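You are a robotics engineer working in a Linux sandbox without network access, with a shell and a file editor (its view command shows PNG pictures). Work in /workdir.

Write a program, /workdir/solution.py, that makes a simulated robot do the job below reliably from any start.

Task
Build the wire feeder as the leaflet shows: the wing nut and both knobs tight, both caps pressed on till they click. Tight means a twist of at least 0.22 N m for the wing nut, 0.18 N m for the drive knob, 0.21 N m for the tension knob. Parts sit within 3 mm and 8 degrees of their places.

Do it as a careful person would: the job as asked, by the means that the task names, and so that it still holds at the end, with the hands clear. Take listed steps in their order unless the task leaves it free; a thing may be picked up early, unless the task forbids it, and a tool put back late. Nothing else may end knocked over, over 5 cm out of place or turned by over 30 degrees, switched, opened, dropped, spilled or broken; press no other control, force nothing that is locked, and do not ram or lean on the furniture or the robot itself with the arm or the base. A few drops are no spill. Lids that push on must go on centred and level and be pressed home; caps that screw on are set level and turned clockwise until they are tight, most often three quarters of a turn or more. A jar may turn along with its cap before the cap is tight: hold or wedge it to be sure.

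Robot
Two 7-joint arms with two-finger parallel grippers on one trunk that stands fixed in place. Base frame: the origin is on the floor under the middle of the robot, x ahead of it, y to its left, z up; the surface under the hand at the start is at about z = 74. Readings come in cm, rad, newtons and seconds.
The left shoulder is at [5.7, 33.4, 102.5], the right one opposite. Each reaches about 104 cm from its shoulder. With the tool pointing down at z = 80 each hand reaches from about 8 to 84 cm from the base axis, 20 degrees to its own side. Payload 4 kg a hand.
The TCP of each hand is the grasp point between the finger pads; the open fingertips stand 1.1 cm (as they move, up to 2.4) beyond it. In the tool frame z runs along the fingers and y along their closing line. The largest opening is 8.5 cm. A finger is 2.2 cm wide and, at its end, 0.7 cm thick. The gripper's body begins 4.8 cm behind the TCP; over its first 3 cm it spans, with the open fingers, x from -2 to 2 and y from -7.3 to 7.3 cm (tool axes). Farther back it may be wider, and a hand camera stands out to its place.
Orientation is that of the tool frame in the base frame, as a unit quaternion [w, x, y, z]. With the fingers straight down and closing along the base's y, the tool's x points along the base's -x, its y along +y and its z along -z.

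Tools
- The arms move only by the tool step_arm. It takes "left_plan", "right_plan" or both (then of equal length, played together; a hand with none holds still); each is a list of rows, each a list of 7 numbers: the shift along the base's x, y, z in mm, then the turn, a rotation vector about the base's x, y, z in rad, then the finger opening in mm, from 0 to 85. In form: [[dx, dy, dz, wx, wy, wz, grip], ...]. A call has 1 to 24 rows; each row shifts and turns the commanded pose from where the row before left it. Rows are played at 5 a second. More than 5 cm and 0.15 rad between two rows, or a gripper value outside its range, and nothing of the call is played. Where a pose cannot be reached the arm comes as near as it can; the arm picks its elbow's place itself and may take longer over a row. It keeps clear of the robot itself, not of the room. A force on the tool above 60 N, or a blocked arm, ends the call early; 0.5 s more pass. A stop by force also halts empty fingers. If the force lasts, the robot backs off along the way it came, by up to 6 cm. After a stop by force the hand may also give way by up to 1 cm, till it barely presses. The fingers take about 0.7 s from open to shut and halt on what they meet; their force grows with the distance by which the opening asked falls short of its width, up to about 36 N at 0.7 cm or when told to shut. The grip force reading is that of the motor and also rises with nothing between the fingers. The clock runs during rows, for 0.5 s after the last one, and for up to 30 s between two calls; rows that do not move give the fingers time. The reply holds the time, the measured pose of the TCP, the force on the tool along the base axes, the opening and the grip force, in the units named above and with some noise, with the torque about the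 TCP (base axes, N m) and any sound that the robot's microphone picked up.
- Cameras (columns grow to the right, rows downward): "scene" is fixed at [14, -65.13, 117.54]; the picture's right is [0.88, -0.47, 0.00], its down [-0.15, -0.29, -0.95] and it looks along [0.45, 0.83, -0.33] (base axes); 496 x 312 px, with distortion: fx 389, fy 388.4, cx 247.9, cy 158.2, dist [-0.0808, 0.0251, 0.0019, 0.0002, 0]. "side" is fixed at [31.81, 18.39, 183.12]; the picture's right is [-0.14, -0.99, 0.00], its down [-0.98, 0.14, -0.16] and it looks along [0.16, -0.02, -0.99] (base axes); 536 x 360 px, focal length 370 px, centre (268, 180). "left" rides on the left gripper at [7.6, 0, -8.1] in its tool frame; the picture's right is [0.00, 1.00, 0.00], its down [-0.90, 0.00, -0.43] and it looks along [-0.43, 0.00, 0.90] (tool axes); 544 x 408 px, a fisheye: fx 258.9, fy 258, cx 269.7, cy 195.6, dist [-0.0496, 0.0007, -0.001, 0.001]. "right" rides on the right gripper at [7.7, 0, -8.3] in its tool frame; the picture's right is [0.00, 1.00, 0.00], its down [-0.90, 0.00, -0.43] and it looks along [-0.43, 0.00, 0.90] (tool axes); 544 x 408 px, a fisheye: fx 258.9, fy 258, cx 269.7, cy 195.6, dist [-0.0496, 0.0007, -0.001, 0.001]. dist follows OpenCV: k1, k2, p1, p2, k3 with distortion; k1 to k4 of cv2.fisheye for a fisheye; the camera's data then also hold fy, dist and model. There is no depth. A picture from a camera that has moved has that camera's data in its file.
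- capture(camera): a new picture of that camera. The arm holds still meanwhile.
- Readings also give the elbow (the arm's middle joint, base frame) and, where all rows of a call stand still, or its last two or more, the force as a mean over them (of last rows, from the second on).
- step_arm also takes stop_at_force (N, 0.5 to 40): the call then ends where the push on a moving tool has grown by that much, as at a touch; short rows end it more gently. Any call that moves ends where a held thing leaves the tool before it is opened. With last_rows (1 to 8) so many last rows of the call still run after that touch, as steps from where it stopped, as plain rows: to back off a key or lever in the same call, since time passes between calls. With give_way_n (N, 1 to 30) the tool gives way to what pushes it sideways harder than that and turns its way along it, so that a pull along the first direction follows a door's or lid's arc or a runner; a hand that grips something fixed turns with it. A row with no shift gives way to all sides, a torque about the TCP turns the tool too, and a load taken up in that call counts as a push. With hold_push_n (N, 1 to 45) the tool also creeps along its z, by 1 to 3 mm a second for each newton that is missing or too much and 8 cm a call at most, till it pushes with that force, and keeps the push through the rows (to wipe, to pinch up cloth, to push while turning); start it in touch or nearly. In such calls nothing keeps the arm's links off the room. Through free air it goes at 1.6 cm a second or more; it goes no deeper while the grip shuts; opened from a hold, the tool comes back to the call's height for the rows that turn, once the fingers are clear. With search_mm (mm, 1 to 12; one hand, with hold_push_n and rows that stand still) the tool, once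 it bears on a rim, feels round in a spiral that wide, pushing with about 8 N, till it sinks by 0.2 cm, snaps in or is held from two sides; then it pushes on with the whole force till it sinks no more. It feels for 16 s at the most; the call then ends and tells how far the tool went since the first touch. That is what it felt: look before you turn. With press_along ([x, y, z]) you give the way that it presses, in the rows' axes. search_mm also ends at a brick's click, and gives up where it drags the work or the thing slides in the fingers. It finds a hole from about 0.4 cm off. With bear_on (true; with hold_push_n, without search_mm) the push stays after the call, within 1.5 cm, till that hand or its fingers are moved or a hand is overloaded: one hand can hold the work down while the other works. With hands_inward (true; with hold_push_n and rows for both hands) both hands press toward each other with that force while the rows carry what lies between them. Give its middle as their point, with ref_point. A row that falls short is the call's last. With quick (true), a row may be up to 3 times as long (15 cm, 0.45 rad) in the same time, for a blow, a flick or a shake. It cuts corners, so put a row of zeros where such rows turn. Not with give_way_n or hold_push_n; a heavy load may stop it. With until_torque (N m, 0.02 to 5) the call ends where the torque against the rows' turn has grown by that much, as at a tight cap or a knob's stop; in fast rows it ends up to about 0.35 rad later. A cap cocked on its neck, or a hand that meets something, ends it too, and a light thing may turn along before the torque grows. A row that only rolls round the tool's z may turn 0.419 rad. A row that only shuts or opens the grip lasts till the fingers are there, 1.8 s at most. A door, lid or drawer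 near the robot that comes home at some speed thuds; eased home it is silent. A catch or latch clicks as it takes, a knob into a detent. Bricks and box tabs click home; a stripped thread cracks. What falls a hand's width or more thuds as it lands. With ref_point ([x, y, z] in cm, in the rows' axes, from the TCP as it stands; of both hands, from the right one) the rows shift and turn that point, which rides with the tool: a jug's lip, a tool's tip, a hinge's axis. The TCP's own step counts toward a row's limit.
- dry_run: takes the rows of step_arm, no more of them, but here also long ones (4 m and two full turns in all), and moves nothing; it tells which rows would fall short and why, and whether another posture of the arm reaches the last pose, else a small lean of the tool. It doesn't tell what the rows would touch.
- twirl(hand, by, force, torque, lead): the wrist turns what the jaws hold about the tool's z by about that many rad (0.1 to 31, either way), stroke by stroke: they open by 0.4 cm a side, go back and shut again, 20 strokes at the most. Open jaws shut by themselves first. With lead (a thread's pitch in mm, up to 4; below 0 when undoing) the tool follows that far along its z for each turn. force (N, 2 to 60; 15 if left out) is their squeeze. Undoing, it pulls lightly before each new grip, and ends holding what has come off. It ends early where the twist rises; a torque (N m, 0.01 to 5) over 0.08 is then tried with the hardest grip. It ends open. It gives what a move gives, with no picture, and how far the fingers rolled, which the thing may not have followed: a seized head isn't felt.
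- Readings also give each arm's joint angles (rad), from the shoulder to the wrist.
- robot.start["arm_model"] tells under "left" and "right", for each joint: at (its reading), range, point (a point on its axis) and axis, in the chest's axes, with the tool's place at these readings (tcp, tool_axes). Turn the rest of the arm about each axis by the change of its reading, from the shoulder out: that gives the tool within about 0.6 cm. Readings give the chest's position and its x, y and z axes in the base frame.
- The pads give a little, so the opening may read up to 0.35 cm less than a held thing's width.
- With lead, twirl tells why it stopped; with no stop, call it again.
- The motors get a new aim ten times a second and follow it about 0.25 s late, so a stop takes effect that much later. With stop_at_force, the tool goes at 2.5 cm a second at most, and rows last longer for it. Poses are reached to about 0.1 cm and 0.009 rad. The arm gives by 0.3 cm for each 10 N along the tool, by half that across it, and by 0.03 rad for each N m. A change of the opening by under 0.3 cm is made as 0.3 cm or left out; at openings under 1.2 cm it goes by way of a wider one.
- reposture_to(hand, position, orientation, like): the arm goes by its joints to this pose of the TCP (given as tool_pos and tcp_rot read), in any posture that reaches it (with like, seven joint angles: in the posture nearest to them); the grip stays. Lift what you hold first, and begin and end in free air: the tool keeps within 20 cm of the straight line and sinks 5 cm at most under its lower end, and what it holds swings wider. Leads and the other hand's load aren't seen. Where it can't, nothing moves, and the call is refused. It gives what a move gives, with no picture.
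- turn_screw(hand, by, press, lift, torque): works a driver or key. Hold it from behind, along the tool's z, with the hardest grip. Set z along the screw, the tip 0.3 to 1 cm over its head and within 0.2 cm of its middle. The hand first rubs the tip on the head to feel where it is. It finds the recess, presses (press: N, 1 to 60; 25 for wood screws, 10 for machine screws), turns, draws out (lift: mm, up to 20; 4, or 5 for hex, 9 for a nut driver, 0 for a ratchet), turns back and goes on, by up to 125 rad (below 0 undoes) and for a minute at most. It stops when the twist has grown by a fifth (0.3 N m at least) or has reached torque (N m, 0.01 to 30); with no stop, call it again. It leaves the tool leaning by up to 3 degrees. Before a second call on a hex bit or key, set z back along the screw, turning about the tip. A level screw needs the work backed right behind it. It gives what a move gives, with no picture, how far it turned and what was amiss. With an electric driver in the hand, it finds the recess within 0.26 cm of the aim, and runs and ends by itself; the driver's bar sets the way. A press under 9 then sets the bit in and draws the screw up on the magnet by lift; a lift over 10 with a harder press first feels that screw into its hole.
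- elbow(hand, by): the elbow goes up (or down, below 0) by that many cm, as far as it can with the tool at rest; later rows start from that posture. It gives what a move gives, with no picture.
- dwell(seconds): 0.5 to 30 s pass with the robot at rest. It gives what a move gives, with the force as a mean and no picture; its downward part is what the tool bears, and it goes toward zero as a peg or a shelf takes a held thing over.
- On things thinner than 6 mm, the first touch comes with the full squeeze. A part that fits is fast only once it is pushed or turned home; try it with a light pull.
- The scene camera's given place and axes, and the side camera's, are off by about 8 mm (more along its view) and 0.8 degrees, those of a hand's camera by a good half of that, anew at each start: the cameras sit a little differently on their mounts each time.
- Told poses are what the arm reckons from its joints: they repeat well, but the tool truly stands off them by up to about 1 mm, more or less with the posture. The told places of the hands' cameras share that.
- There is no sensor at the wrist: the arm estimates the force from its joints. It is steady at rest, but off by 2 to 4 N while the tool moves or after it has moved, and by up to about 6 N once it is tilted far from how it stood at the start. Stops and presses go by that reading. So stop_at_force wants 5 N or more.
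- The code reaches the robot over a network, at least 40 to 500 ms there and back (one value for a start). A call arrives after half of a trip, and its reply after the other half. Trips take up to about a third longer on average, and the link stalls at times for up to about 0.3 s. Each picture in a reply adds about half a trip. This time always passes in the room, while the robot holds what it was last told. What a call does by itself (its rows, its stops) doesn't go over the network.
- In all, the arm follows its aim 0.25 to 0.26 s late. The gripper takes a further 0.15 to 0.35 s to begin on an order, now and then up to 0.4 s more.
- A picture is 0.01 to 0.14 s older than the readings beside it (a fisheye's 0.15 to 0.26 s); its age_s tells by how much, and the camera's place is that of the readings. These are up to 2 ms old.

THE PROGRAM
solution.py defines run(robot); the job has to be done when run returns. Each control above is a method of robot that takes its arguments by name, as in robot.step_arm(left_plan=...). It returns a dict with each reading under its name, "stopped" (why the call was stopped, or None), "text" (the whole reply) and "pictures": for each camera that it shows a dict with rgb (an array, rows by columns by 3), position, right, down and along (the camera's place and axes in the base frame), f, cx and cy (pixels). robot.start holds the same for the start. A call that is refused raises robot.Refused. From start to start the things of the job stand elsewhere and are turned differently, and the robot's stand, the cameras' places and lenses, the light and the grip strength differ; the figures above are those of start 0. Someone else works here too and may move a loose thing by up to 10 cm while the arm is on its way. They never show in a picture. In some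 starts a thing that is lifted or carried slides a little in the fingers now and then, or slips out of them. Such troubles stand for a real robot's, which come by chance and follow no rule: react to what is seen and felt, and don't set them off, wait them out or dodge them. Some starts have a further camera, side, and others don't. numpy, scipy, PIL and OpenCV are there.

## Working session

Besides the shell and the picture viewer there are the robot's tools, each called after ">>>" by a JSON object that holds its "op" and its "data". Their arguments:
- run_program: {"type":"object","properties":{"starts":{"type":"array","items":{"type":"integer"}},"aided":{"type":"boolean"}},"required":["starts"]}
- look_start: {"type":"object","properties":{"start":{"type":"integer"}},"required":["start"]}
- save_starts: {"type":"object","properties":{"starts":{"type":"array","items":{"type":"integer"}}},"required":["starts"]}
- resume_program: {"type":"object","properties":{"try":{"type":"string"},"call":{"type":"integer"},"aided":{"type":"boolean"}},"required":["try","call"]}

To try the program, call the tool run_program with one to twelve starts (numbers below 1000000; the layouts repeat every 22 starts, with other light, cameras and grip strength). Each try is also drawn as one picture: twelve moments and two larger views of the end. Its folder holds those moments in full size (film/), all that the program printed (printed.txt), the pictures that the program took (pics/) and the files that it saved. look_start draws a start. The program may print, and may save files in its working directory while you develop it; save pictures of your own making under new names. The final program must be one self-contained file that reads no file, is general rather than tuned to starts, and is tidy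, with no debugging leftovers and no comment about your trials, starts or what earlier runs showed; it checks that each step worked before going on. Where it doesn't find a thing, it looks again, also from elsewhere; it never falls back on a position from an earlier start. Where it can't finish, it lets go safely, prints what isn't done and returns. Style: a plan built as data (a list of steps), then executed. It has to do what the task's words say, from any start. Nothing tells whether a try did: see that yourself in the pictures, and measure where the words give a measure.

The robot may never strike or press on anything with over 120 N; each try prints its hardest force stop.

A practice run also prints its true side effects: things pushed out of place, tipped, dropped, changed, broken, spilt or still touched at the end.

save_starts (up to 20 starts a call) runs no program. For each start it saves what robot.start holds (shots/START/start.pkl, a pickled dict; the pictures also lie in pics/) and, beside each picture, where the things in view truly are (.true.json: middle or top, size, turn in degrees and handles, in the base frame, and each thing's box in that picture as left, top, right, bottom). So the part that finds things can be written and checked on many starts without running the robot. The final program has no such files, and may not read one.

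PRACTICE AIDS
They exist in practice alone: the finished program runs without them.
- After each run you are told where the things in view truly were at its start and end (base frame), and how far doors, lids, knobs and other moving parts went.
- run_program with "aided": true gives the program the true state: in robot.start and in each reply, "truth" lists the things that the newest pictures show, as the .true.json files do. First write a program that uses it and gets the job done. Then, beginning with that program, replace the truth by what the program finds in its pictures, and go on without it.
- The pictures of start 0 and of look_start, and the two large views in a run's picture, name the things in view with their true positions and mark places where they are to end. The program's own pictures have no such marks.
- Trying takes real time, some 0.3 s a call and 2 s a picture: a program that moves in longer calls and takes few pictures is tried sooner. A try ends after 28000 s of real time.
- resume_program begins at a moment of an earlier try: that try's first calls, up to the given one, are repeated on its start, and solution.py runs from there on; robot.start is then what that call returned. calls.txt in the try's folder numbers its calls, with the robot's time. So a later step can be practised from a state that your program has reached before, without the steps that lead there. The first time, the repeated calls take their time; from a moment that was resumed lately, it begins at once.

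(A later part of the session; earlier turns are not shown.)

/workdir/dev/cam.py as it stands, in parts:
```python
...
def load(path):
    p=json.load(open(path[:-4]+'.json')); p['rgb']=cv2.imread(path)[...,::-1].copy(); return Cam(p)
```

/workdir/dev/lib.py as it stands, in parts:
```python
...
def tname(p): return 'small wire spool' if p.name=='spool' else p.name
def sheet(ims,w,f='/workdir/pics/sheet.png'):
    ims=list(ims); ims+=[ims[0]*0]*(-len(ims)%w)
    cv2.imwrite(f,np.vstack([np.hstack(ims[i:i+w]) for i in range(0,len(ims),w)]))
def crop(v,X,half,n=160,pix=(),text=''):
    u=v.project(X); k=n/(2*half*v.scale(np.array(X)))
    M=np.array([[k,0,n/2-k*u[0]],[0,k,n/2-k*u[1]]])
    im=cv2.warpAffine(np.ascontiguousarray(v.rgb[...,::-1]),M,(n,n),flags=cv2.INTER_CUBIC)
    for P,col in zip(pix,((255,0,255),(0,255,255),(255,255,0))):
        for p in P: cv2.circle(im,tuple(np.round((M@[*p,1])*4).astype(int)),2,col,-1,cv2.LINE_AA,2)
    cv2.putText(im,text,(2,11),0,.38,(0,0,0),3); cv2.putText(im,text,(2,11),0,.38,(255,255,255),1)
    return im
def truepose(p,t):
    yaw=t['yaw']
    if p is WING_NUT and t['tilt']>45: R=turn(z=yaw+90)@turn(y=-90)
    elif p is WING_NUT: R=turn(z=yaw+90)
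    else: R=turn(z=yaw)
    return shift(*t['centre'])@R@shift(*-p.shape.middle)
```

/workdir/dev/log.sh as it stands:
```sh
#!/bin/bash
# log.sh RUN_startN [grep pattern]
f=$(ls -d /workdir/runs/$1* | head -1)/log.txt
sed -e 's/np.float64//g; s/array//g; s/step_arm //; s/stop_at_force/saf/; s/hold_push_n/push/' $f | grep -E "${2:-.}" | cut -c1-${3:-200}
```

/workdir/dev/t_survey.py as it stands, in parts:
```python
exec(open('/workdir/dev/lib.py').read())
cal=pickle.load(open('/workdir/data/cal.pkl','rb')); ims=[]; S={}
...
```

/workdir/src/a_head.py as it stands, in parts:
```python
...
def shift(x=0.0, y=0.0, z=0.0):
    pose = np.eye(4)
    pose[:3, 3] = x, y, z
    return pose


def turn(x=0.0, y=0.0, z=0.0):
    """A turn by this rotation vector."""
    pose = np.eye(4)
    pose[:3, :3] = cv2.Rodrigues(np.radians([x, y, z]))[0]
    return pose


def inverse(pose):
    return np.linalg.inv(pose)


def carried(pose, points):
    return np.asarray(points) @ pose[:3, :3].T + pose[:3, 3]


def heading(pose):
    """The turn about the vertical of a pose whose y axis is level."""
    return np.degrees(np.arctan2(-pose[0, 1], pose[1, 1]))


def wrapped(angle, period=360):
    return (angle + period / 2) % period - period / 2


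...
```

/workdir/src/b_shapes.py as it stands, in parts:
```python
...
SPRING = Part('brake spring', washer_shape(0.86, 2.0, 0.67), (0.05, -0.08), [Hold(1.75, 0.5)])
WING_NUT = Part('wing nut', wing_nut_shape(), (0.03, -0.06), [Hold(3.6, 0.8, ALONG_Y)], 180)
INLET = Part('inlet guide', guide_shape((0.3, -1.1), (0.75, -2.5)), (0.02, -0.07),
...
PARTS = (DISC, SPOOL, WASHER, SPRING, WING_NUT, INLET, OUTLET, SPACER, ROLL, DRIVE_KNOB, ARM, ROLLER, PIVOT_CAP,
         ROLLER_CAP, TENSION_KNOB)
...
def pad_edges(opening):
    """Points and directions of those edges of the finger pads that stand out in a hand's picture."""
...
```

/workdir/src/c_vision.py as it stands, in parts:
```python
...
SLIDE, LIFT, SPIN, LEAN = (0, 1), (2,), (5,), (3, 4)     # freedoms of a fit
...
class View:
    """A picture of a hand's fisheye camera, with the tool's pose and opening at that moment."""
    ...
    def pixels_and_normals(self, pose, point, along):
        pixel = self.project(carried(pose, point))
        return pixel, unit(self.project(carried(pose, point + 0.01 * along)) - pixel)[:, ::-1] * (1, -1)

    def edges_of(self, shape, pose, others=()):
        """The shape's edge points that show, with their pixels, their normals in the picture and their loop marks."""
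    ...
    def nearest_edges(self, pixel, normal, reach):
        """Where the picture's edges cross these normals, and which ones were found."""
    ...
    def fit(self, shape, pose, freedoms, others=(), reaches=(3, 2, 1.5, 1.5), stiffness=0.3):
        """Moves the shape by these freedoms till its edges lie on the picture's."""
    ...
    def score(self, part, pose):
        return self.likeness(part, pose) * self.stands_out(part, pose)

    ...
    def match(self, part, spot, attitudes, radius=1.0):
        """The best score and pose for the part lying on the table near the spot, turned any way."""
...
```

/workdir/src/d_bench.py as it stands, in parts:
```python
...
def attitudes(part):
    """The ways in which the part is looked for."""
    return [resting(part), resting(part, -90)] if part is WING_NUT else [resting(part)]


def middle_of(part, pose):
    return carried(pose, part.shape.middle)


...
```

```bash
cd /workdir; dev/log.sh 019 | grep -v -E "saf|take True|  aim plate|inserted|dry:" | sed -E 's/\(\(\[[^]]*\]\), //' | awk '$1>931' | cut -c1-160 | grep -v 'no way' | head -60; dev/log.sh 019 'until_t' | awk '$1>790 && $1<830' | cut -c1-220
```

```text
 944.4 #583   locate True 0.75 [44.74  5.29 74.5 ] -0 TRUE [44.7, 5.2, 74.5] yaw 1.0 tilt 0
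 951.4 #589   held 0.68 [0.03 0.1  0.   0.  ] ([44.79,  5.36, 74.5 ]), (0.0)) TRUE [44.7, 5.3, 74.5] yaw 1.0 tilt 0
 956.5 #593   held 0.66 [-0.06 -0.04  0.    0.  ] ([55.49,  7.09, 83.25]), (29.9)) TRUE [55.4, 7.0, 83.2] yaw 31.0 tilt 0
 965.7 #600    zscan 0.61 0.1
 965.7 #600   seated True TRUE [55.4, 7.0, 79.3] yaw 30.0 tilt 0
 965.7 #601 DRIVE ROLL plan 0.1s right final cost 0.7 [  52.69  -12.81   76.53 -116.44    0.  ] [  55.48    7.11   82.26 -105.02    0.  ]
 970.0 #604   locate True 0.62 [ 52.55 -12.8   74.6 ] -15 TRUE [52.6, -12.9, 74.6] yaw 166.0 tilt 0
 977.7 #610   held 0.68 [0.06 0.08 0.   0.71] ([ 52.63, -12.73,  74.6 ]), (-14.6)) TRUE [52.6, -12.9, 74.6] yaw 166.0 tilt 0
 983.5 #614   held 0.65 [ 0.   -0.03  0.   -0.2 ] ([55.52,  7.13, 83.43]), (-0.0)) TRUE [55.5, 7.0, 83.4] yaw -179.0 tilt 0
 992.5 #621    zscan 0.43 0.1
 992.5 #621   seated True TRUE [55.4, 7.0, 80.4] yaw -179.0 tilt 0
 992.5 #622 DRIVE KNOB plan 0.1s right final cost 1.4 [  69.92  -10.45   77.91 -135.      0.  ] [  55.48    7.11   85.49 -135.02    0.  ]
 997.0 #624   locate True 0.66 [ 69.96 -10.46  75.4 ] -0 TRUE [69.9, -10.5, 75.4] yaw 75.0 tilt 0
1005.0 #631   held 0.68 [0.05 0.06 0.   0.  ] ([ 70.04, -10.43,  75.4 ]), (0.0)) TRUE [69.9, -10.6, 75.4] yaw 75.0 tilt 0
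1011.9 #635   held 0.75 [-0.02  0.02  0.    0.  ] ([55.51,  7.07, 84.17]), (0.0)) TRUE [55.4, 6.9, 84.1] yaw 74.0 tilt 0
1018.6 #640      {'until_torque': 0.35} [55.46, 6.88, 85.49] F [-2.5, -3.6, 5.0] Tz 0.05 w 2.6 
1018.6 #641    roll -115 to -250 False 2.6 ([55.5, 7.0, 82.9], -40.0)
1032.6 #648      {'until_torque': 0.35} [55.46, 7.01, 85.41] F [-4.1, -2.7, 1.7] Tz 0.08 w 2.53 
1032.6 #649    roll -221 to -250 False 2.53 ([55.5, 7.0, 82.9], 98.0)
1048.2 #656      {'until_torque': 0.35} [55.42, 7.07, 85.43] F [-6.7, -2.8, 1.1] Tz 0.03 w 2.55 
1048.2 #657    roll -220 to -250 False 2.55 ([55.5, 7.0, 82.8], -121.0)
1061.4 #664      {'until_torque': 0.35} [55.43, 7.04, 85.28] F [-7.7, -4.1, 1.6] Tz 0.02 w 2.6 
1061.4 #665    roll -220 to -250 False 2.6 ([55.5, 7.0, 82.8], 19.0)
1074.4 #672      {'until_torque': 0.35} [55.44, 6.98, 85.27] F [-7.2, -5.4, 0.8] Tz 0.1 w 2.53 
1074.4 #673    roll -220 to -250 False 2.53 ([55.5, 7.0, 82.7], 158.0)
1088.0 #680      {'until_torque': 0.35} [55.43, 7.05, 85.21] F [-3.7, -0.9, 1.0] Tz 0.13 w 2.55 
1088.0 #681    roll -220 to -250 False 2.55 ([55.5, 7.0, 82.6], -62.0)
1101.6 #688      {'until_torque': 0.35} [55.44, 7.03, 85.14] F [-6.3, -1.4, -0.4] Tz 0.02 w 2.6 
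1101.6 #689    roll -220 to -250 False 2.6 ([55.5, 7.0, 82.6], 78.0)
1114.7 #696      {'until_torque': 0.35} [55.43, 7.02, 85.1] F [-4.7, -2.3, 1.8] Tz 0.07 w 2.53 
1114.7 #697    roll -221 to -250 False 2.53 ([55.5, 7.0, 82.5], -143.0)
1126.3 #702      {'until_torque': 0.35} [55.44, 7.03, 85.03] F [-3.3, -2.2, 0.3] Tz 0.08 w 2.55 
1126.3 #703    roll -220 to -250 False 2.55 ([55.5, 7.0, 82.4], -2.0)
1140.9 #710      {'until_torque': 0.35} [55.46, 6.97, 85.0] F [-3.8, -3.7, -1.5] Tz 0.12 w 2.6 
1146.4 #711      {'until_torque': 0.35} [55.43, 6.99, 84.98] F [-4.2, -3.6, -0.8] Tz -0.08 w 2.6 
1154.7 #712      {'until_torque': 0.35} [55.44, 7.03, 84.97] F [-4.5, -4.2, -1.6] Tz -0.02 w 2.6 
1158.5 #713      {'until_torque': 0.35} [55.46, 7.04, 84.96] F [-4.2, -4.3, -1.7] Tz 0.04 w 2.6 
1158.5 #714    roll -220 to -250 False 2.6 ([55.5, 7.0, 82.4], 139.0)
1174.4 #721      {'until_torque': 0.35} [55.46, 6.96, 84.92] F [-3.8, -3.1, -1.1] Tz 0.1 w 2.53 
1181.4 #722      {'until_torque': 0.35} [55.38, 6.98, 84.91] F [-6.2, -2.1, 0.4] Tz 0.32 w 2.53 
1188.8 #723      {'until_torque': 0.35} [55.52, 6.96, 84.9] F [-3.1, -5.3, 0.0] Tz 0.24 w 2.55 
1194.0 #724      {'until_torque': 0.35} [55.43, 7.08, 84.88] F [-2.6, -2.9, -2.4] Tz 0.47 w 2.53 
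1194.0 #725    roll -220 to -250 False 2.53 ([55.5, 7.0, 82.4], 7.0)
1205.2 #732      {'until_torque': 0.35} [55.57, 6.94, 84.88] F [-0.7, 0.5, -2.5] Tz -0.07 w 2.53 STOP stopped in row 5 (right hand): the torque grew by the amou
1205.2 #733    roll -219 to -39 True 2.53 ([55.5, 7.0, 82.4], 7.0)
1208.6 #736    zscan 0.75 -0.1
1208.6 #736   seated True TRUE [55.5, 7.0, 82.4] yaw 8.0 tilt 0
1208.6 #738 PRESSURE ARM plan 0.3s left stage cost 1.4 [ 72.03  16.2   76.58 117.6    0.  ] [70.4  19.35 76.59 90.    0.  ]
1223.7 #743   locate True 0.8 [75.23 13.61 75.5 ] 118 TRUE [75.1, 13.4, 75.5] yaw 118.0 tilt 0
1242.6 #754 PRESSURE ARM plan 0.0s left final cost 4.1 [70.4  19.35 76.58 90.    0.  ] [ 61.88   3.11  81.31 269.98   0.  ]
1246.0 #758   locate True 0.8 [72.05 15.44 75.5 ] 89 TRUE [72.0, 15.4, 75.5] yaw 89.0 tilt 0
1254.4 #765   held 0.82 [0.02 0.06 0.   0.  ] ([72.03, 15.5 , 75.5 ]), (89.4)) TRUE [72.0, 15.4, 75.5] yaw 89.0 tilt 0
1265.3 #770   held 0.76 [0.06 0.18 0.   0.  ] ([60.26,  7.13, 83.23]), (-89.8)) TRUE [60.3, 7.0, 83.3] yaw -90.0 tilt 1
1275.1 #775      {'push': 8, 'search_mm': 4} [61.82, 3.04, 81.44] F [-1.2, 1.3, 0.7] Tz 0.01 w 2.2 STOP the left tool went since the first touch: [-0.14, -0.16,
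1279.4 #779    zscan 0.77 0.0
1279.4 #779   seated True TRUE [60.2, 6.9, 80.3] yaw -90.0 tilt 0
1319.1 #782 END cpu 178
 793.4 #447      {'until_torque': 0.5} [56.99, 21.6, 91.75] F [-0.8, 1.8, 1.1] Tz 0.04 w 1.67 
 798.9 #448      {'until_torque': 0.5} [57.03, 21.59, 91.73] F [1.4, -1.2, -2.7] Tz 0.13 w 1.67 
 799.7 #449      {'until_torque': 0.5} [57.04, 21.59, 91.73] F [1.8, -2.4, -2.8] Tz 0.08 w 1.67 
 816.2 #456      {'until_torque': 0.5} [56.93, 21.59, 91.75] F [0.9, 1.9, 0.8] Tz 0.21 w 1.67 
 821.6 #457      {'until_torque': 0.5} [57.02, 21.6, 91.76] F [0.9, 4.0, 1.0] Tz 0.12 w 1.61 
 828.3 #458      {'until_torque': 0.5} [57.04, 21.56, 91.75] F [-0.7, 3.5, 0.1] Tz 0.1 w 1.61 STOP stopped in row 17 (left hand): the torque grew by the amount asked; the commanded pose is now the mea
```

```bash
cd /workdir; cat >> dev/lib.py <<'E'
BYNAME={p.name:p for p in PARTS}
def views(*runs,tag=None,part=None):
    out=[]
    for r in runs:
      for f in sorted(glob.glob(f'/workdir/runs/{r}*/views.pkl')):
        for d in pickle.load(open(f,'rb')):
            if tag and d['tag'] not in tag.split() or part and d['part']!=part: continue
            d['v']=View(dict(d['cam'],rgb=cv2.imdecode(d['png'],1)),d['tool'],d['width'],d['mount']); d['run']=f.split('/')[-2]
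            d['p']=BYNAME.get(d['part']); d['T']={t['name']:t for t in d['truth'] or ()}; d['t']=d['p'] and d['T'].get(tname(d['p'])); out.append(d)
    return out
OFF=np.array([.03,.1,0])
E
cat > dev/t_nut.py <<'E'
exec(open('/workdir/dev/lib.py').read())
ims=[];im2=[]
for d in views('019',tag='locate',part='wing nut'):
    v,t=d['v'],d['t']; P=shift(*OFF)@truepose(WING_NUT,t); c=middle_of(WING_NUT,P)
    s,Q=v.match(WING_NUT,c,attitudes(WING_NUT),1.5)
    ims.append(crop(v,c,2.8,200,text='%.2f %.2f'%(s,v.score(WING_NUT,P)))); im2.append(crop(v,c,2.8,200,pix=[v.edges_of(WING_NUT.shape,P)[1]]))
sheet(ims[:7]+im2[:7],7)
E
python3 dev/t_nut.py
```

```text
(no output)
```

View /workdir/pics/sheet.png

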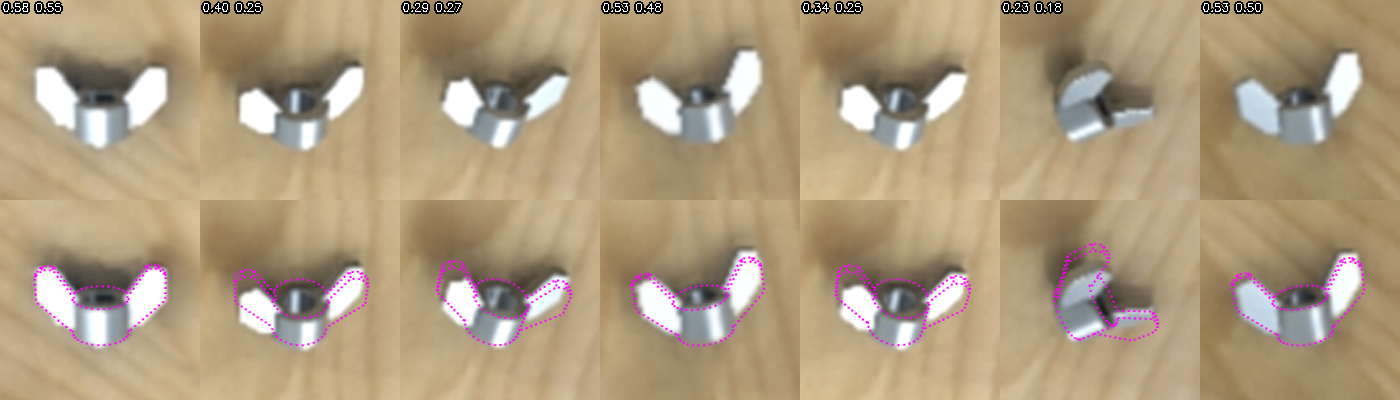

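```bash
cd /workdir; cat > dev/t_nut.py <<'E'
exec(open('/workdir/dev/lib.py').read())
for d in views('019',tag='locate',part='wing nut')[:7]:
    v,t=d['v'],d['t']; P=shift(*OFF)@truepose(WING_NUT,t); c=middle_of(WING_NUT,P)
    r=[]
    for roll in(-30,-22,-15,-8,0,8,15,22,30):
        A=turn(y=-90)@turn(z=roll); A=shift(z=-carried(A,WING_NUT.shape.corners)[:,2].min())@A
        s,Q=v.match(WING_NUT,c,[A],1.0); r.append('%.2f/%d'%(s,wrapped(heading(Q)-heading(P))))
    print(*r)
# lateral offsets of pads and part
for d in views('019',tag='take aim'):
    v=d['v']; u,n=v.pixels_and_normals(v.tool,*pad_edges(v.opening)); t,ok=v.nearest_edges(u,n,4)
    e=((t-u)[:,0]).reshape(6,6); p=d['p']
    pose=d['known'] if d['tag']=='take' else v.tool@d['held']
    f=inverse(v.tool)@v.fit(p.shape,pose,SLIDE)
    print(d['side'][0],d['tag'],d['part'][:9].ljust(9),'%.2f'%v.opening,np.median(e[[0,2,3,5]],axis=1).round(1),'y %.2f'%f[1,3],end=' | ' if d['tag']=='take' else '\n')
E
python3 dev/t_nut.py; grep "wing nut" dump.txt | awk '{print $3,$4,$9}' | tr '\n' ';'
```

```text
0.38/3 0.49/3 0.57/2 0.58/1 0.58/0 0.59/-2 0.55/-3 0.44/-2 0.37/-6
0.27/73 0.17/29 0.26/17 0.31/14 0.40/14 0.42/0 0.52/-1 0.54/0 0.44/-3
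0.14/59 0.20/75 0.21/31 0.23/17 0.26/15 0.39/0 0.48/0 0.48/0 0.41/-3
0.36/13 0.42/18 0.50/12 0.55/8 0.53/7 0.56/3 0.59/1 0.60/0 0.53/0
0.10/47 0.19/15 0.15/5 0.31/20 0.34/19 0.40/17 0.46/-3 0.49/0 0.40/-3
0.15/142 0.16/139 0.16/19 0.20/16 0.23/-2 0.32/-3 0.44/2 0.40/0 0.32/5
0.34/18 0.43/17 0.48/5 0.53/5 0.53/3 0.57/0 0.60/0 0.60/0 0.55/-1
l take brake dis 4.25 [-2.9  0.  -1.4 -0. ] y -0.10 | l aim brake dis 4.25 [-2.4 -0.  -1.5 -0. ] y -0.10
l take spool     3.41 [-3.7  0.  -2.3  0. ] y -0.15 | l aim spool     3.41 [-3.3  0.  -1.5  0. ] y -0.08
l take spool     3.37 [-2.9  0.  -2.2  0. ] y -0.13 | l aim spool     3.37 [-2.3  0.  -2.2 -0. ] y -0.12
l take spool was 3.48 [-3.5  0.  -1.3  0. ] y -0.13 | l aim spool was 3.48 [-3.6  0.  -1.3  0. ] y -0.13
l take brake spr 1.72 [-3.1 -0.  -1.5 -0. ] y 0.02 | l aim brake spr 1.72 [-3.8  0.  -2.   0. ] y -0.00
l take wing nut  3.61 [-3.8  0.  -0.8 -0. ] y -0.13 | l aim wing nut  3.61 [-2.9  0.   0.8 -0. ] y -0.03
r take inlet gui 1.61 [-0.8  0.  -0.3 -0. ] y 0.05 | r aim inlet gui 1.61 [ 0.9 -0.   0.9 -0. ] y -0.03
r take outlet gu 1.61 [ 0.  -0.   1.6  0. ] y 0.06 | r aim outlet gu 1.61 [-1.1  0.   0.7  0. ] y -0.00
r take shaft spa 2.20 [-1.7 -0.   0.5  0. ] y -0.04 | r aim shaft spa 2.20 [-1.7  0.   0.7  0. ] y -0.03
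r take drive rol 2.97 [-1.3 -0.   0.8  0. ] y -0.03 | r aim drive rol 2.97 [-1.2 -0.   1.3  0. ] y 0.01
r take drive kno 2.60 [-1.8 -0.   0.3  0. ] y -0.04 | r aim drive kno 2.60 [-1.4 -0.   0.6  0. ] y -0.03
l take pressure  2.20 [-2.5 -0.  -1.1  0. ] y -0.04 | l aim pressure  2.20 [0.5 0.  1.  0. ] y 0.06
[66.9, 37.9, 132.0;[45.6, 9.9, -156.0;[43.5, 14.2, -170.0;[62.3, -29.0, -31.0;[72.8, -0.7, -85.0;[67.7, 31.1, 26.0;[51.5, 26.3, -164.0;[77.7, 7.9, 10.0;[67.5, 18.6, -78.0;[69.7, 4.7, -164.0;[40.2, 3.1, 5.0;[68.8, -4.7, 107.0;[76.4, 11.3, 79.0;[64.0, 17.6, 112.0;[43.8, -7.4, -72.0;[44.2, 8.1, 1.0;[87.2, 18.5, 54.0;[45.4, 4.3, 92.0;[70.8, -17.7, -64.0;[77.0, -9.5, -136.0;
```

```bash
cd /workdir; ls; wc -l src/*; cat src/a_head.py src/b_shapes.py
```

```text
__pycache__
data
dev
dump.py
dump.txt
pics
runs
shots
solution.py
src
start0
   62 src/a_head.py
  237 src/b_shapes.py
  294 src/c_vision.py
  155 src/d_bench.py
  158 src/e_hand.py
  183 src/f_plan.py
  295 src/g_build.py
   78 src/z_debug.py
 1462 total
"""Builds the wire feeder of the leaflet from the loose parts on the table.

Lengths are in cm, forces in N, torques in N m and angles in degrees. A pose is a 4 x 4 matrix.
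"""
from dataclasses import dataclass
from functools import cached_property, lru_cache
from itertools import islice

import cv2
import numpy as np
from scipy.ndimage import gaussian_filter1d, maximum_filter1d
from scipy.optimize import least_squares, linear_sum_assignment
from scipy.spatial import ConvexHull
from scipy.spatial.transform import Rotation

TABLE = 74.0          # height of the table top
PLATE = 4.8           # height of the feeder's top plate over the table


class Trouble(Exception):
    """A step did not work out as it should."""


# ---------------------------------------------------------------- poses

def shift(x=0.0, y=0.0, z=0.0):
    pose = np.eye(4)
    pose[:3, 3] = x, y, z
    return pose


def turn(x=0.0, y=0.0, z=0.0):
    """A turn by this rotation vector."""
    pose = np.eye(4)
    pose[:3, :3] = cv2.Rodrigues(np.radians([x, y, z]))[0]
    return pose


def inverse(pose):
    return np.linalg.inv(pose)


def carried(pose, points):
    return np.asarray(points) @ pose[:3, :3].T + pose[:3, 3]


def heading(pose):
    """The turn about the vertical of a pose whose y axis is level."""
    return np.degrees(np.arctan2(-pose[0, 1], pose[1, 1]))


def wrapped(angle, period=360):
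    return (angle + period / 2) % period - period / 2


def length(vector):
    return np.linalg.norm(vector, axis=-1)


def unit(vector):
    return vector / (length(vector)[..., None] + 1e-12)


# ---------------------------------------------------------------- shapes

def ring(radius, z, x=0.0, y=0.0):
    angle = np.radians(np.arange(0, 360, 12))
    return np.c_[x + radius * np.cos(angle), y + radius * np.sin(angle), np.full(len(angle), z)]


def turned(*profile, at=(0.0, 0.0)):
    """Corners of a solid of revolution; the profile lists (radius, height)."""
    return np.vstack([ring(radius, z, *at) for radius, z in profile])


def cylinder(radius, bottom, top, at=(0.0, 0.0)):
    return turned((radius, bottom), (radius, top), at=at)


def prism(outline, bottom, top):
    return np.array([(x, y, z) for z in (bottom, top) for x, y in outline], float)


def box(xs, ys, zs):
    return prism([(x, y) for x in xs for y in ys], *zs)


def square(side, z):
    return np.array([(-1, -1, 0), (1, -1, 0), (1, 1, 0), (-1, 1, 0)]) * side / 2 + (0, 0, z)


class Shape:
    """Convex solids, each given by its corners, with loops (rims of holes) drawn on their faces.

    A loop runs anticlockwise when seen from outside.
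    """

    def __init__(self, solids, loops=(), spacing=0.15):
        self.solids, self.loops, self.spacing = solids, loops, spacing
        self.corners = np.vstack(solids)
        self.middle = (self.corners.min(0) + self.corners.max(0)) / 2
        self.size = np.sort(np.ptp(self.corners, axis=0))[::-1]
        self.hulls = [ConvexHull(solid) for solid in solids]
        self.planes = [np.unique(hull.equations.round(6), axis=0) for hull in self.hulls]

    def contains(self, points):
        return np.any([(points @ p[:, :3].T + p[:, 3]).max(1) < -0.01 for p in self.planes], axis=0)

    def hides(self, points, eye, margin=-0.02):
        """Which points lie behind this shape, grown by the margin, as seen from the eye."""
        hidden = np.zeros(len(points), bool)
        for planes in self.planes:
            outside = points @ planes[:, :3].T + planes[:, 3] - margin
            rate = (eye - points) @ planes[:, :3].T + 1e-12
            crossing = -outside / rate
            enter = np.where(rate < 0, crossing, 0).max(1).clip(0)
            hidden |= enter < np.where(rate > 0, crossing, 1).min(1).clip(None, 1)
        return hidden

    def along_lines(self, lines):
        samples = []
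        for a, b, *normals in lines:
            count = max(1, round(length(b - a) / self.spacing))
            samples += [(a + (b - a) * (i + 0.5) / count, unit(b - a), *normals) for i in range(count)]
        return np.array(samples).reshape(-1, 4, 3)

    @cached_property
    def wires(self):
        """For each solid: points along its edges, with their directions and the normals of the two faces."""
        wires = []
        for hull in self.hulls:
            normals = hull.equations[:, :3]
            wires.append(self.along_lines([(*hull.points[np.delete(hull.simplices[i], k)], normals[i], normals[j])
                                           for i, others in enumerate(hull.neighbors) for k, j in enumerate(others)
                                           if i < j and normals[i] @ normals[j] < 0.9999]))
        return wires

    @cached_property
    def skins(self):
        """For each solid: its corners and points along its edges."""
        return [np.vstack([solid, wire[:, 0]]) if len(solid) < 30 else solid for solid, wire in zip(self.solids, self.wires)]

    @cached_property
    def edges(self):
        """The wires that lie on the outside and the loops, with marks for sharp edges and for loops."""
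        lines = []
        for loop in self.loops:
            normal = unit(np.cross(loop[1] - loop[0], loop[2] - loop[1]))
            lines += [(a, b, normal, normal) for a, b in zip(loop, np.roll(loop, 1, 0))]
        point, along, first, second = np.vstack([*self.wires, self.along_lines(lines)]).transpose(1, 0, 2)
        step, cosine = 0.05 * (first - second), (first * second).sum(1)
        flush = (self.contains(point + step) | self.contains(point - step)) & (cosine < 0.5)
        flush &= ~self.contains(point + 0.05 * (first + second))
        keep = ~flush & ~self.contains(point)
        return point[keep], along[keep], first[keep], second[keep], cosine[keep] < 0.75, cosine[keep] > 0.9999

    def outline(self, eye):
        """Points and directions of the edges that show from the eye, and which of them belong to loops."""
        point, along, first, second, sharp, looped = self.edges
        sight = eye - point
        facing = (sight * first).sum(1) > 0, (sight * second).sum(1) > 0
        shown = np.flatnonzero(np.where(sharp | looped, facing[0] | facing[1], facing[0] != facing[1]))
        shown = shown[~self.hides(point[shown], eye)]
        return point[shown], along[shown], looped[shown]


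ANY_WAY, ALONG_Y, ALONG_X = tuple(range(0, 360, 15)), (0, 180), (90, 270)     # yaws of the tool over a hold


@dataclass(frozen=True)
class Hold:
    """A place where the fingers may take a part."""
    width: float          # between the fingers
    tip: float            # height of the fingertips over what the part rests on
    yaws: tuple = ANY_WAY
    at: tuple = (0, 0)


@dataclass(eq=False)
class Part:
    """A part in its own frame: z runs up its bore from the face that it rests on."""
    name: str
    shape: Shape
    tint: tuple           # its colour: logarithms of red over green and of blue over green
    holds: list           # it is fitted by the first; the others serve to move it on the table
    period: float = 0     # it looks the same after this turn about z; 0 if it is round


def washer_shape(radius, height, bore, *more):
    loops = [ring(r, height) for r in (bore, *more)] + [ring(r, 0)[::-1] for r in (bore, *more)]
    return Shape([cylinder(radius, 0, height)], loops)


def knob_shape(stem, head, neck, height, bore):
    return Shape([cylinder(stem, 0, neck), cylinder(head, neck, height)], [ring(bore, height), ring(bore, 0)[::-1]])


def cap_shape(radius, height, bore):
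    dome = turned((radius, 0), (radius, height - 0.35), (0.85 * radius, height - 0.17), (0.5 * radius, height - 0.04),
                  (0.1, height))
    return Shape([dome], [ring(bore, 0)[::-1]])


def guide_shape(*spout):
    """A block with a round spout; its profile lists (radius, x)."""
    tube = carried(shift(z=1.6) @ turn(y=90), turned(*spout))
    return Shape([box((-1.1, 1.1), (-0.8, 0.8), (0, 2.6)), tube], [square(0.85, 0)[::-1]])


def wing_nut_shape():
    wing = prism([(0.7, 0.1), (0.8, 0.1), (1.8, 1.05), (1.8, 1.8), (1.6, 2.0), (1.3, 2.0), (0.7, 1.1)], -0.15, 0.15)
    wings = [carried(turn(z=angle) @ turn(x=90), wing) for angle in (90, -90)]
    return Shape([cylinder(0.8, 0, 1.1), *wings])


def arm_shape():
    """The origin lies in the hole for the stud; the hole for the pivot pin lies along -x."""
    bar = prism([(-9.8, -0.8), (-9.5, -1.1), (0.8, -1.1), (1.1, -0.8), (1.1, 0.8), (0.8, 1.1), (-9.5, 1.1),
                 (-9.8, 0.8)], 0, 1)
    tab = prism([(-6.7, -1.1), (-5.5, -3.8), (-4.9, -4.3), (-4.1, -4.3), (-3.5, -3.8), (-2.3, -1.1)], 0, 1)
    return Shape([bar, tab, cylinder(0.5, 1, 3, at=(-4.5, -3.3))], [ring(0.44, 1), ring(0.44, 1, x=-8.7)], 0.25)


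def spool_shape():
    solids = [cylinder(5, 0, 0.4), cylinder(4.4, 0.4, 4), cylinder(5, 4, 4.4), cylinder(1.7, 4.4, 5.8)]
    return Shape(solids, [ring(4.2, 4.4), ring(2.2, 4.4), ring(0.85, 5.8)], 0.4)


def roll_shape():
    return Shape([turned((1.48, 0), (1.48, 1.1), (1.42, 1.2))], [square(0.85, 1.2), square(0.85, 0)[::-1]], 0.1)


DISC = Part('brake disc', washer_shape(2.2, 1.0, 0.85), (0.34, -0.33), [Hold(4.4, 0.15)])
SPOOL = Part('spool', spool_shape(), (0.04, -0.04), [Hold(3.4, 4.65)])
WASHER = Part('spool washer', washer_shape(1.8, 1.0, 0.48), (-0.57, -0.43), [Hold(3.6, 0.15)])
SPRING = Part('brake spring', washer_shape(0.86, 2.0, 0.67), (0.05, -0.08), [Hold(1.75, 0.5)])
WING_NUT = Part('wing nut', wing_nut_shape(), (0.03, -0.06), [Hold(3.6, 0.8, ALONG_Y)], 180)
INLET = Part('inlet guide', guide_shape((0.3, -1.1), (0.75, -2.5)), (0.02, -0.07),
             [Hold(1.6, 1.3, ALONG_Y), Hold(3.6, 0.6, ALONG_X, (-0.7, 0))], 360)
OUTLET = Part('outlet guide', guide_shape((0.5, 1.1), (0.5, 2.1), (0.25, 2.9)), (0.2, -0.7),
              [Hold(1.6, 1.3, ALONG_Y), Hold(4.0, 0.6, ALONG_X, (0.9, 0))], 360)
SPACER = Part('shaft spacer', washer_shape(1.1, 1.0, 0.66), (-0.19, 0.34), [Hold(2.2, 0.15)])
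ROLL = Part('drive roll', roll_shape(), (0.0, 0.0), [Hold(3.0, 0.15)], 90)
DRIVE_KNOB = Part('drive knob', knob_shape(0.72, 1.3, 1.4, 2.8, 0.37), (0.0, 0.0), [Hold(2.6, 1.5)])
ARM = Part('pressure arm', arm_shape(), (0.21, -1.0),
           [Hold(2.2, 0.15, ALONG_Y, (-0.5, 0)), Hold(2.2, 0.15, ALONG_Y, (-8.3, 0)), Hold(1.0, 1.3, at=(-4.5, -3.3))], 360)
ROLLER = Part('pressure roller', washer_shape(1.45, 1.2, 0.57, 1.19), (0.3, -0.08), [Hold(2.9, 0.2)])
PIVOT_CAP = Part('pivot cap', cap_shape(1.0, 1.55, 0.4), (-0.05, 0.05), [Hold(2.0, 0.2)])
ROLLER_CAP = Part('roller cap', cap_shape(0.85, 1.4, 0.5), (-0.74, 0.0), [Hold(1.7, 0.2)])
TENSION_KNOB = Part('tension knob', knob_shape(0.85, 1.6, 1.55, 3.0, 0.45), (0.9, -0.09), [Hold(3.2, 1.6)])
PARTS = (DISC, SPOOL, WASHER, SPRING, WING_NUT, INLET, OUTLET, SPACER, ROLL, DRIVE_KNOB, ARM, ROLLER, PIVOT_CAP,
         ROLLER_CAP, TENSION_KNOB)

# The feeder's frame: the origin is in the middle of its top plate, and the wire runs along x.
SPINDLE, INLET_PEG, OUTLET_PEG = (-7.5, 0), (2.8, 0), (11.2, 0)
SHAFT, PIVOT_PIN, ROLLER_PIN, STUD = (7.0, -1.55), (2.8, 4.85), (7.0, 1.55), (11.5, 4.85)
TOP_PLATE = Shape([box((-13.78, 13.78), (-6.97, 6.97), (-0.01, 0))], spacing=0.7)
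PINS = Shape([cylinder(0.77, 0, 6.7, SPINDLE), cylinder(0.39, 6.7, 11.2, SPINDLE), cylinder(0.6, 0, 1, SHAFT),
              cylinder(0.4, 1, 3.3, SHAFT), cylinder(0.4, 0, 1.9, PIVOT_PIN), cylinder(0.38, 0, 2.4, STUD),
              box((2.4, 3.2), (-0.4, 0.4), (0, 0.85)), box((10.8, 11.6), (-0.4, 0.4), (0, 0.85))], spacing=0.3)
HOUSING = Shape([box((-14, 14), (-7.2, 7.2), (-PLATE, 0))], spacing=1.0)


def fingertip(opening):
    """How far the fingertips stand beyond the TCP; they swing on links as they open."""
    return np.sqrt(5.71 ** 2 - (opening / 2 - 0.55) ** 2) - 3.25


@lru_cache(maxsize=None)
def finger_shape(opening):
    """Both fingers with their links, in the tool frame."""
    inner, tip = opening / 2, fingertip(opening)
    pad = np.vstack([box((-1.1, 1.1), (inner, inner + 0.75), (tip - 1, tip)),
                     box((-1.1, 1.1), (inner, inner + 1.4), (tip - 3.8, tip - 1))])
    link = np.vstack([box((-1.4, 1.4), (inner, inner + 2.3), (tip - 4.6, tip - 3.8)),
                      box((-1.9, 1.9), (1, min(7.3, inner + 4.6)), (-7.5, -5.8))])
    return Shape([solid * (1, side, 1) for solid in (pad, link) for side in (1, -1)], spacing=0.4)


def pad_edges(opening):
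    """Points and directions of those edges of the finger pads that stand out in a hand's picture."""
    inner, tip = opening / 2, fingertip(opening)
    path = np.array([(-1, inner, tip - 3.2), (-1, inner, tip), (1, inner, tip), (1, inner + 0.75, tip)])
    samples = [((a + (b - a) * part) * (1, side, 1), unit(b - a) * (1, side, 1))
               for side in (1, -1) for a, b in zip(path, path[1:]) for part in np.linspace(0.25, 0.75, 6)]
    return np.array(samples).transpose(1, 0, 2)


PALM = Shape([box((-2, 2), (-4.3, 4.3), (-10, -4.8))])
HAND = Shape([*PALM.solids, box((-4, 4), (-4, 4), (-31, -10)), box((-5.6, -2), (-3, 3), (-11.8, -8.2)),
              box((2, 9.6), (-1.6, 1.6), (-11.5, -7.5)), box((2, 7.6), (-4.5, 4.5), (-16, -13.8))], spacing=1.0)



@lru_cache(maxsize=None)
def hand_points(opening):
    """Points all over the hand, in the tool frame."""
    palm = [(x, y, -4.8) for x in np.linspace(-2, 2, 9) for y in np.linspace(-4, 4, 17)]
    return np.vstack([*finger_shape(opening).skins, *HAND.skins, palm])
```

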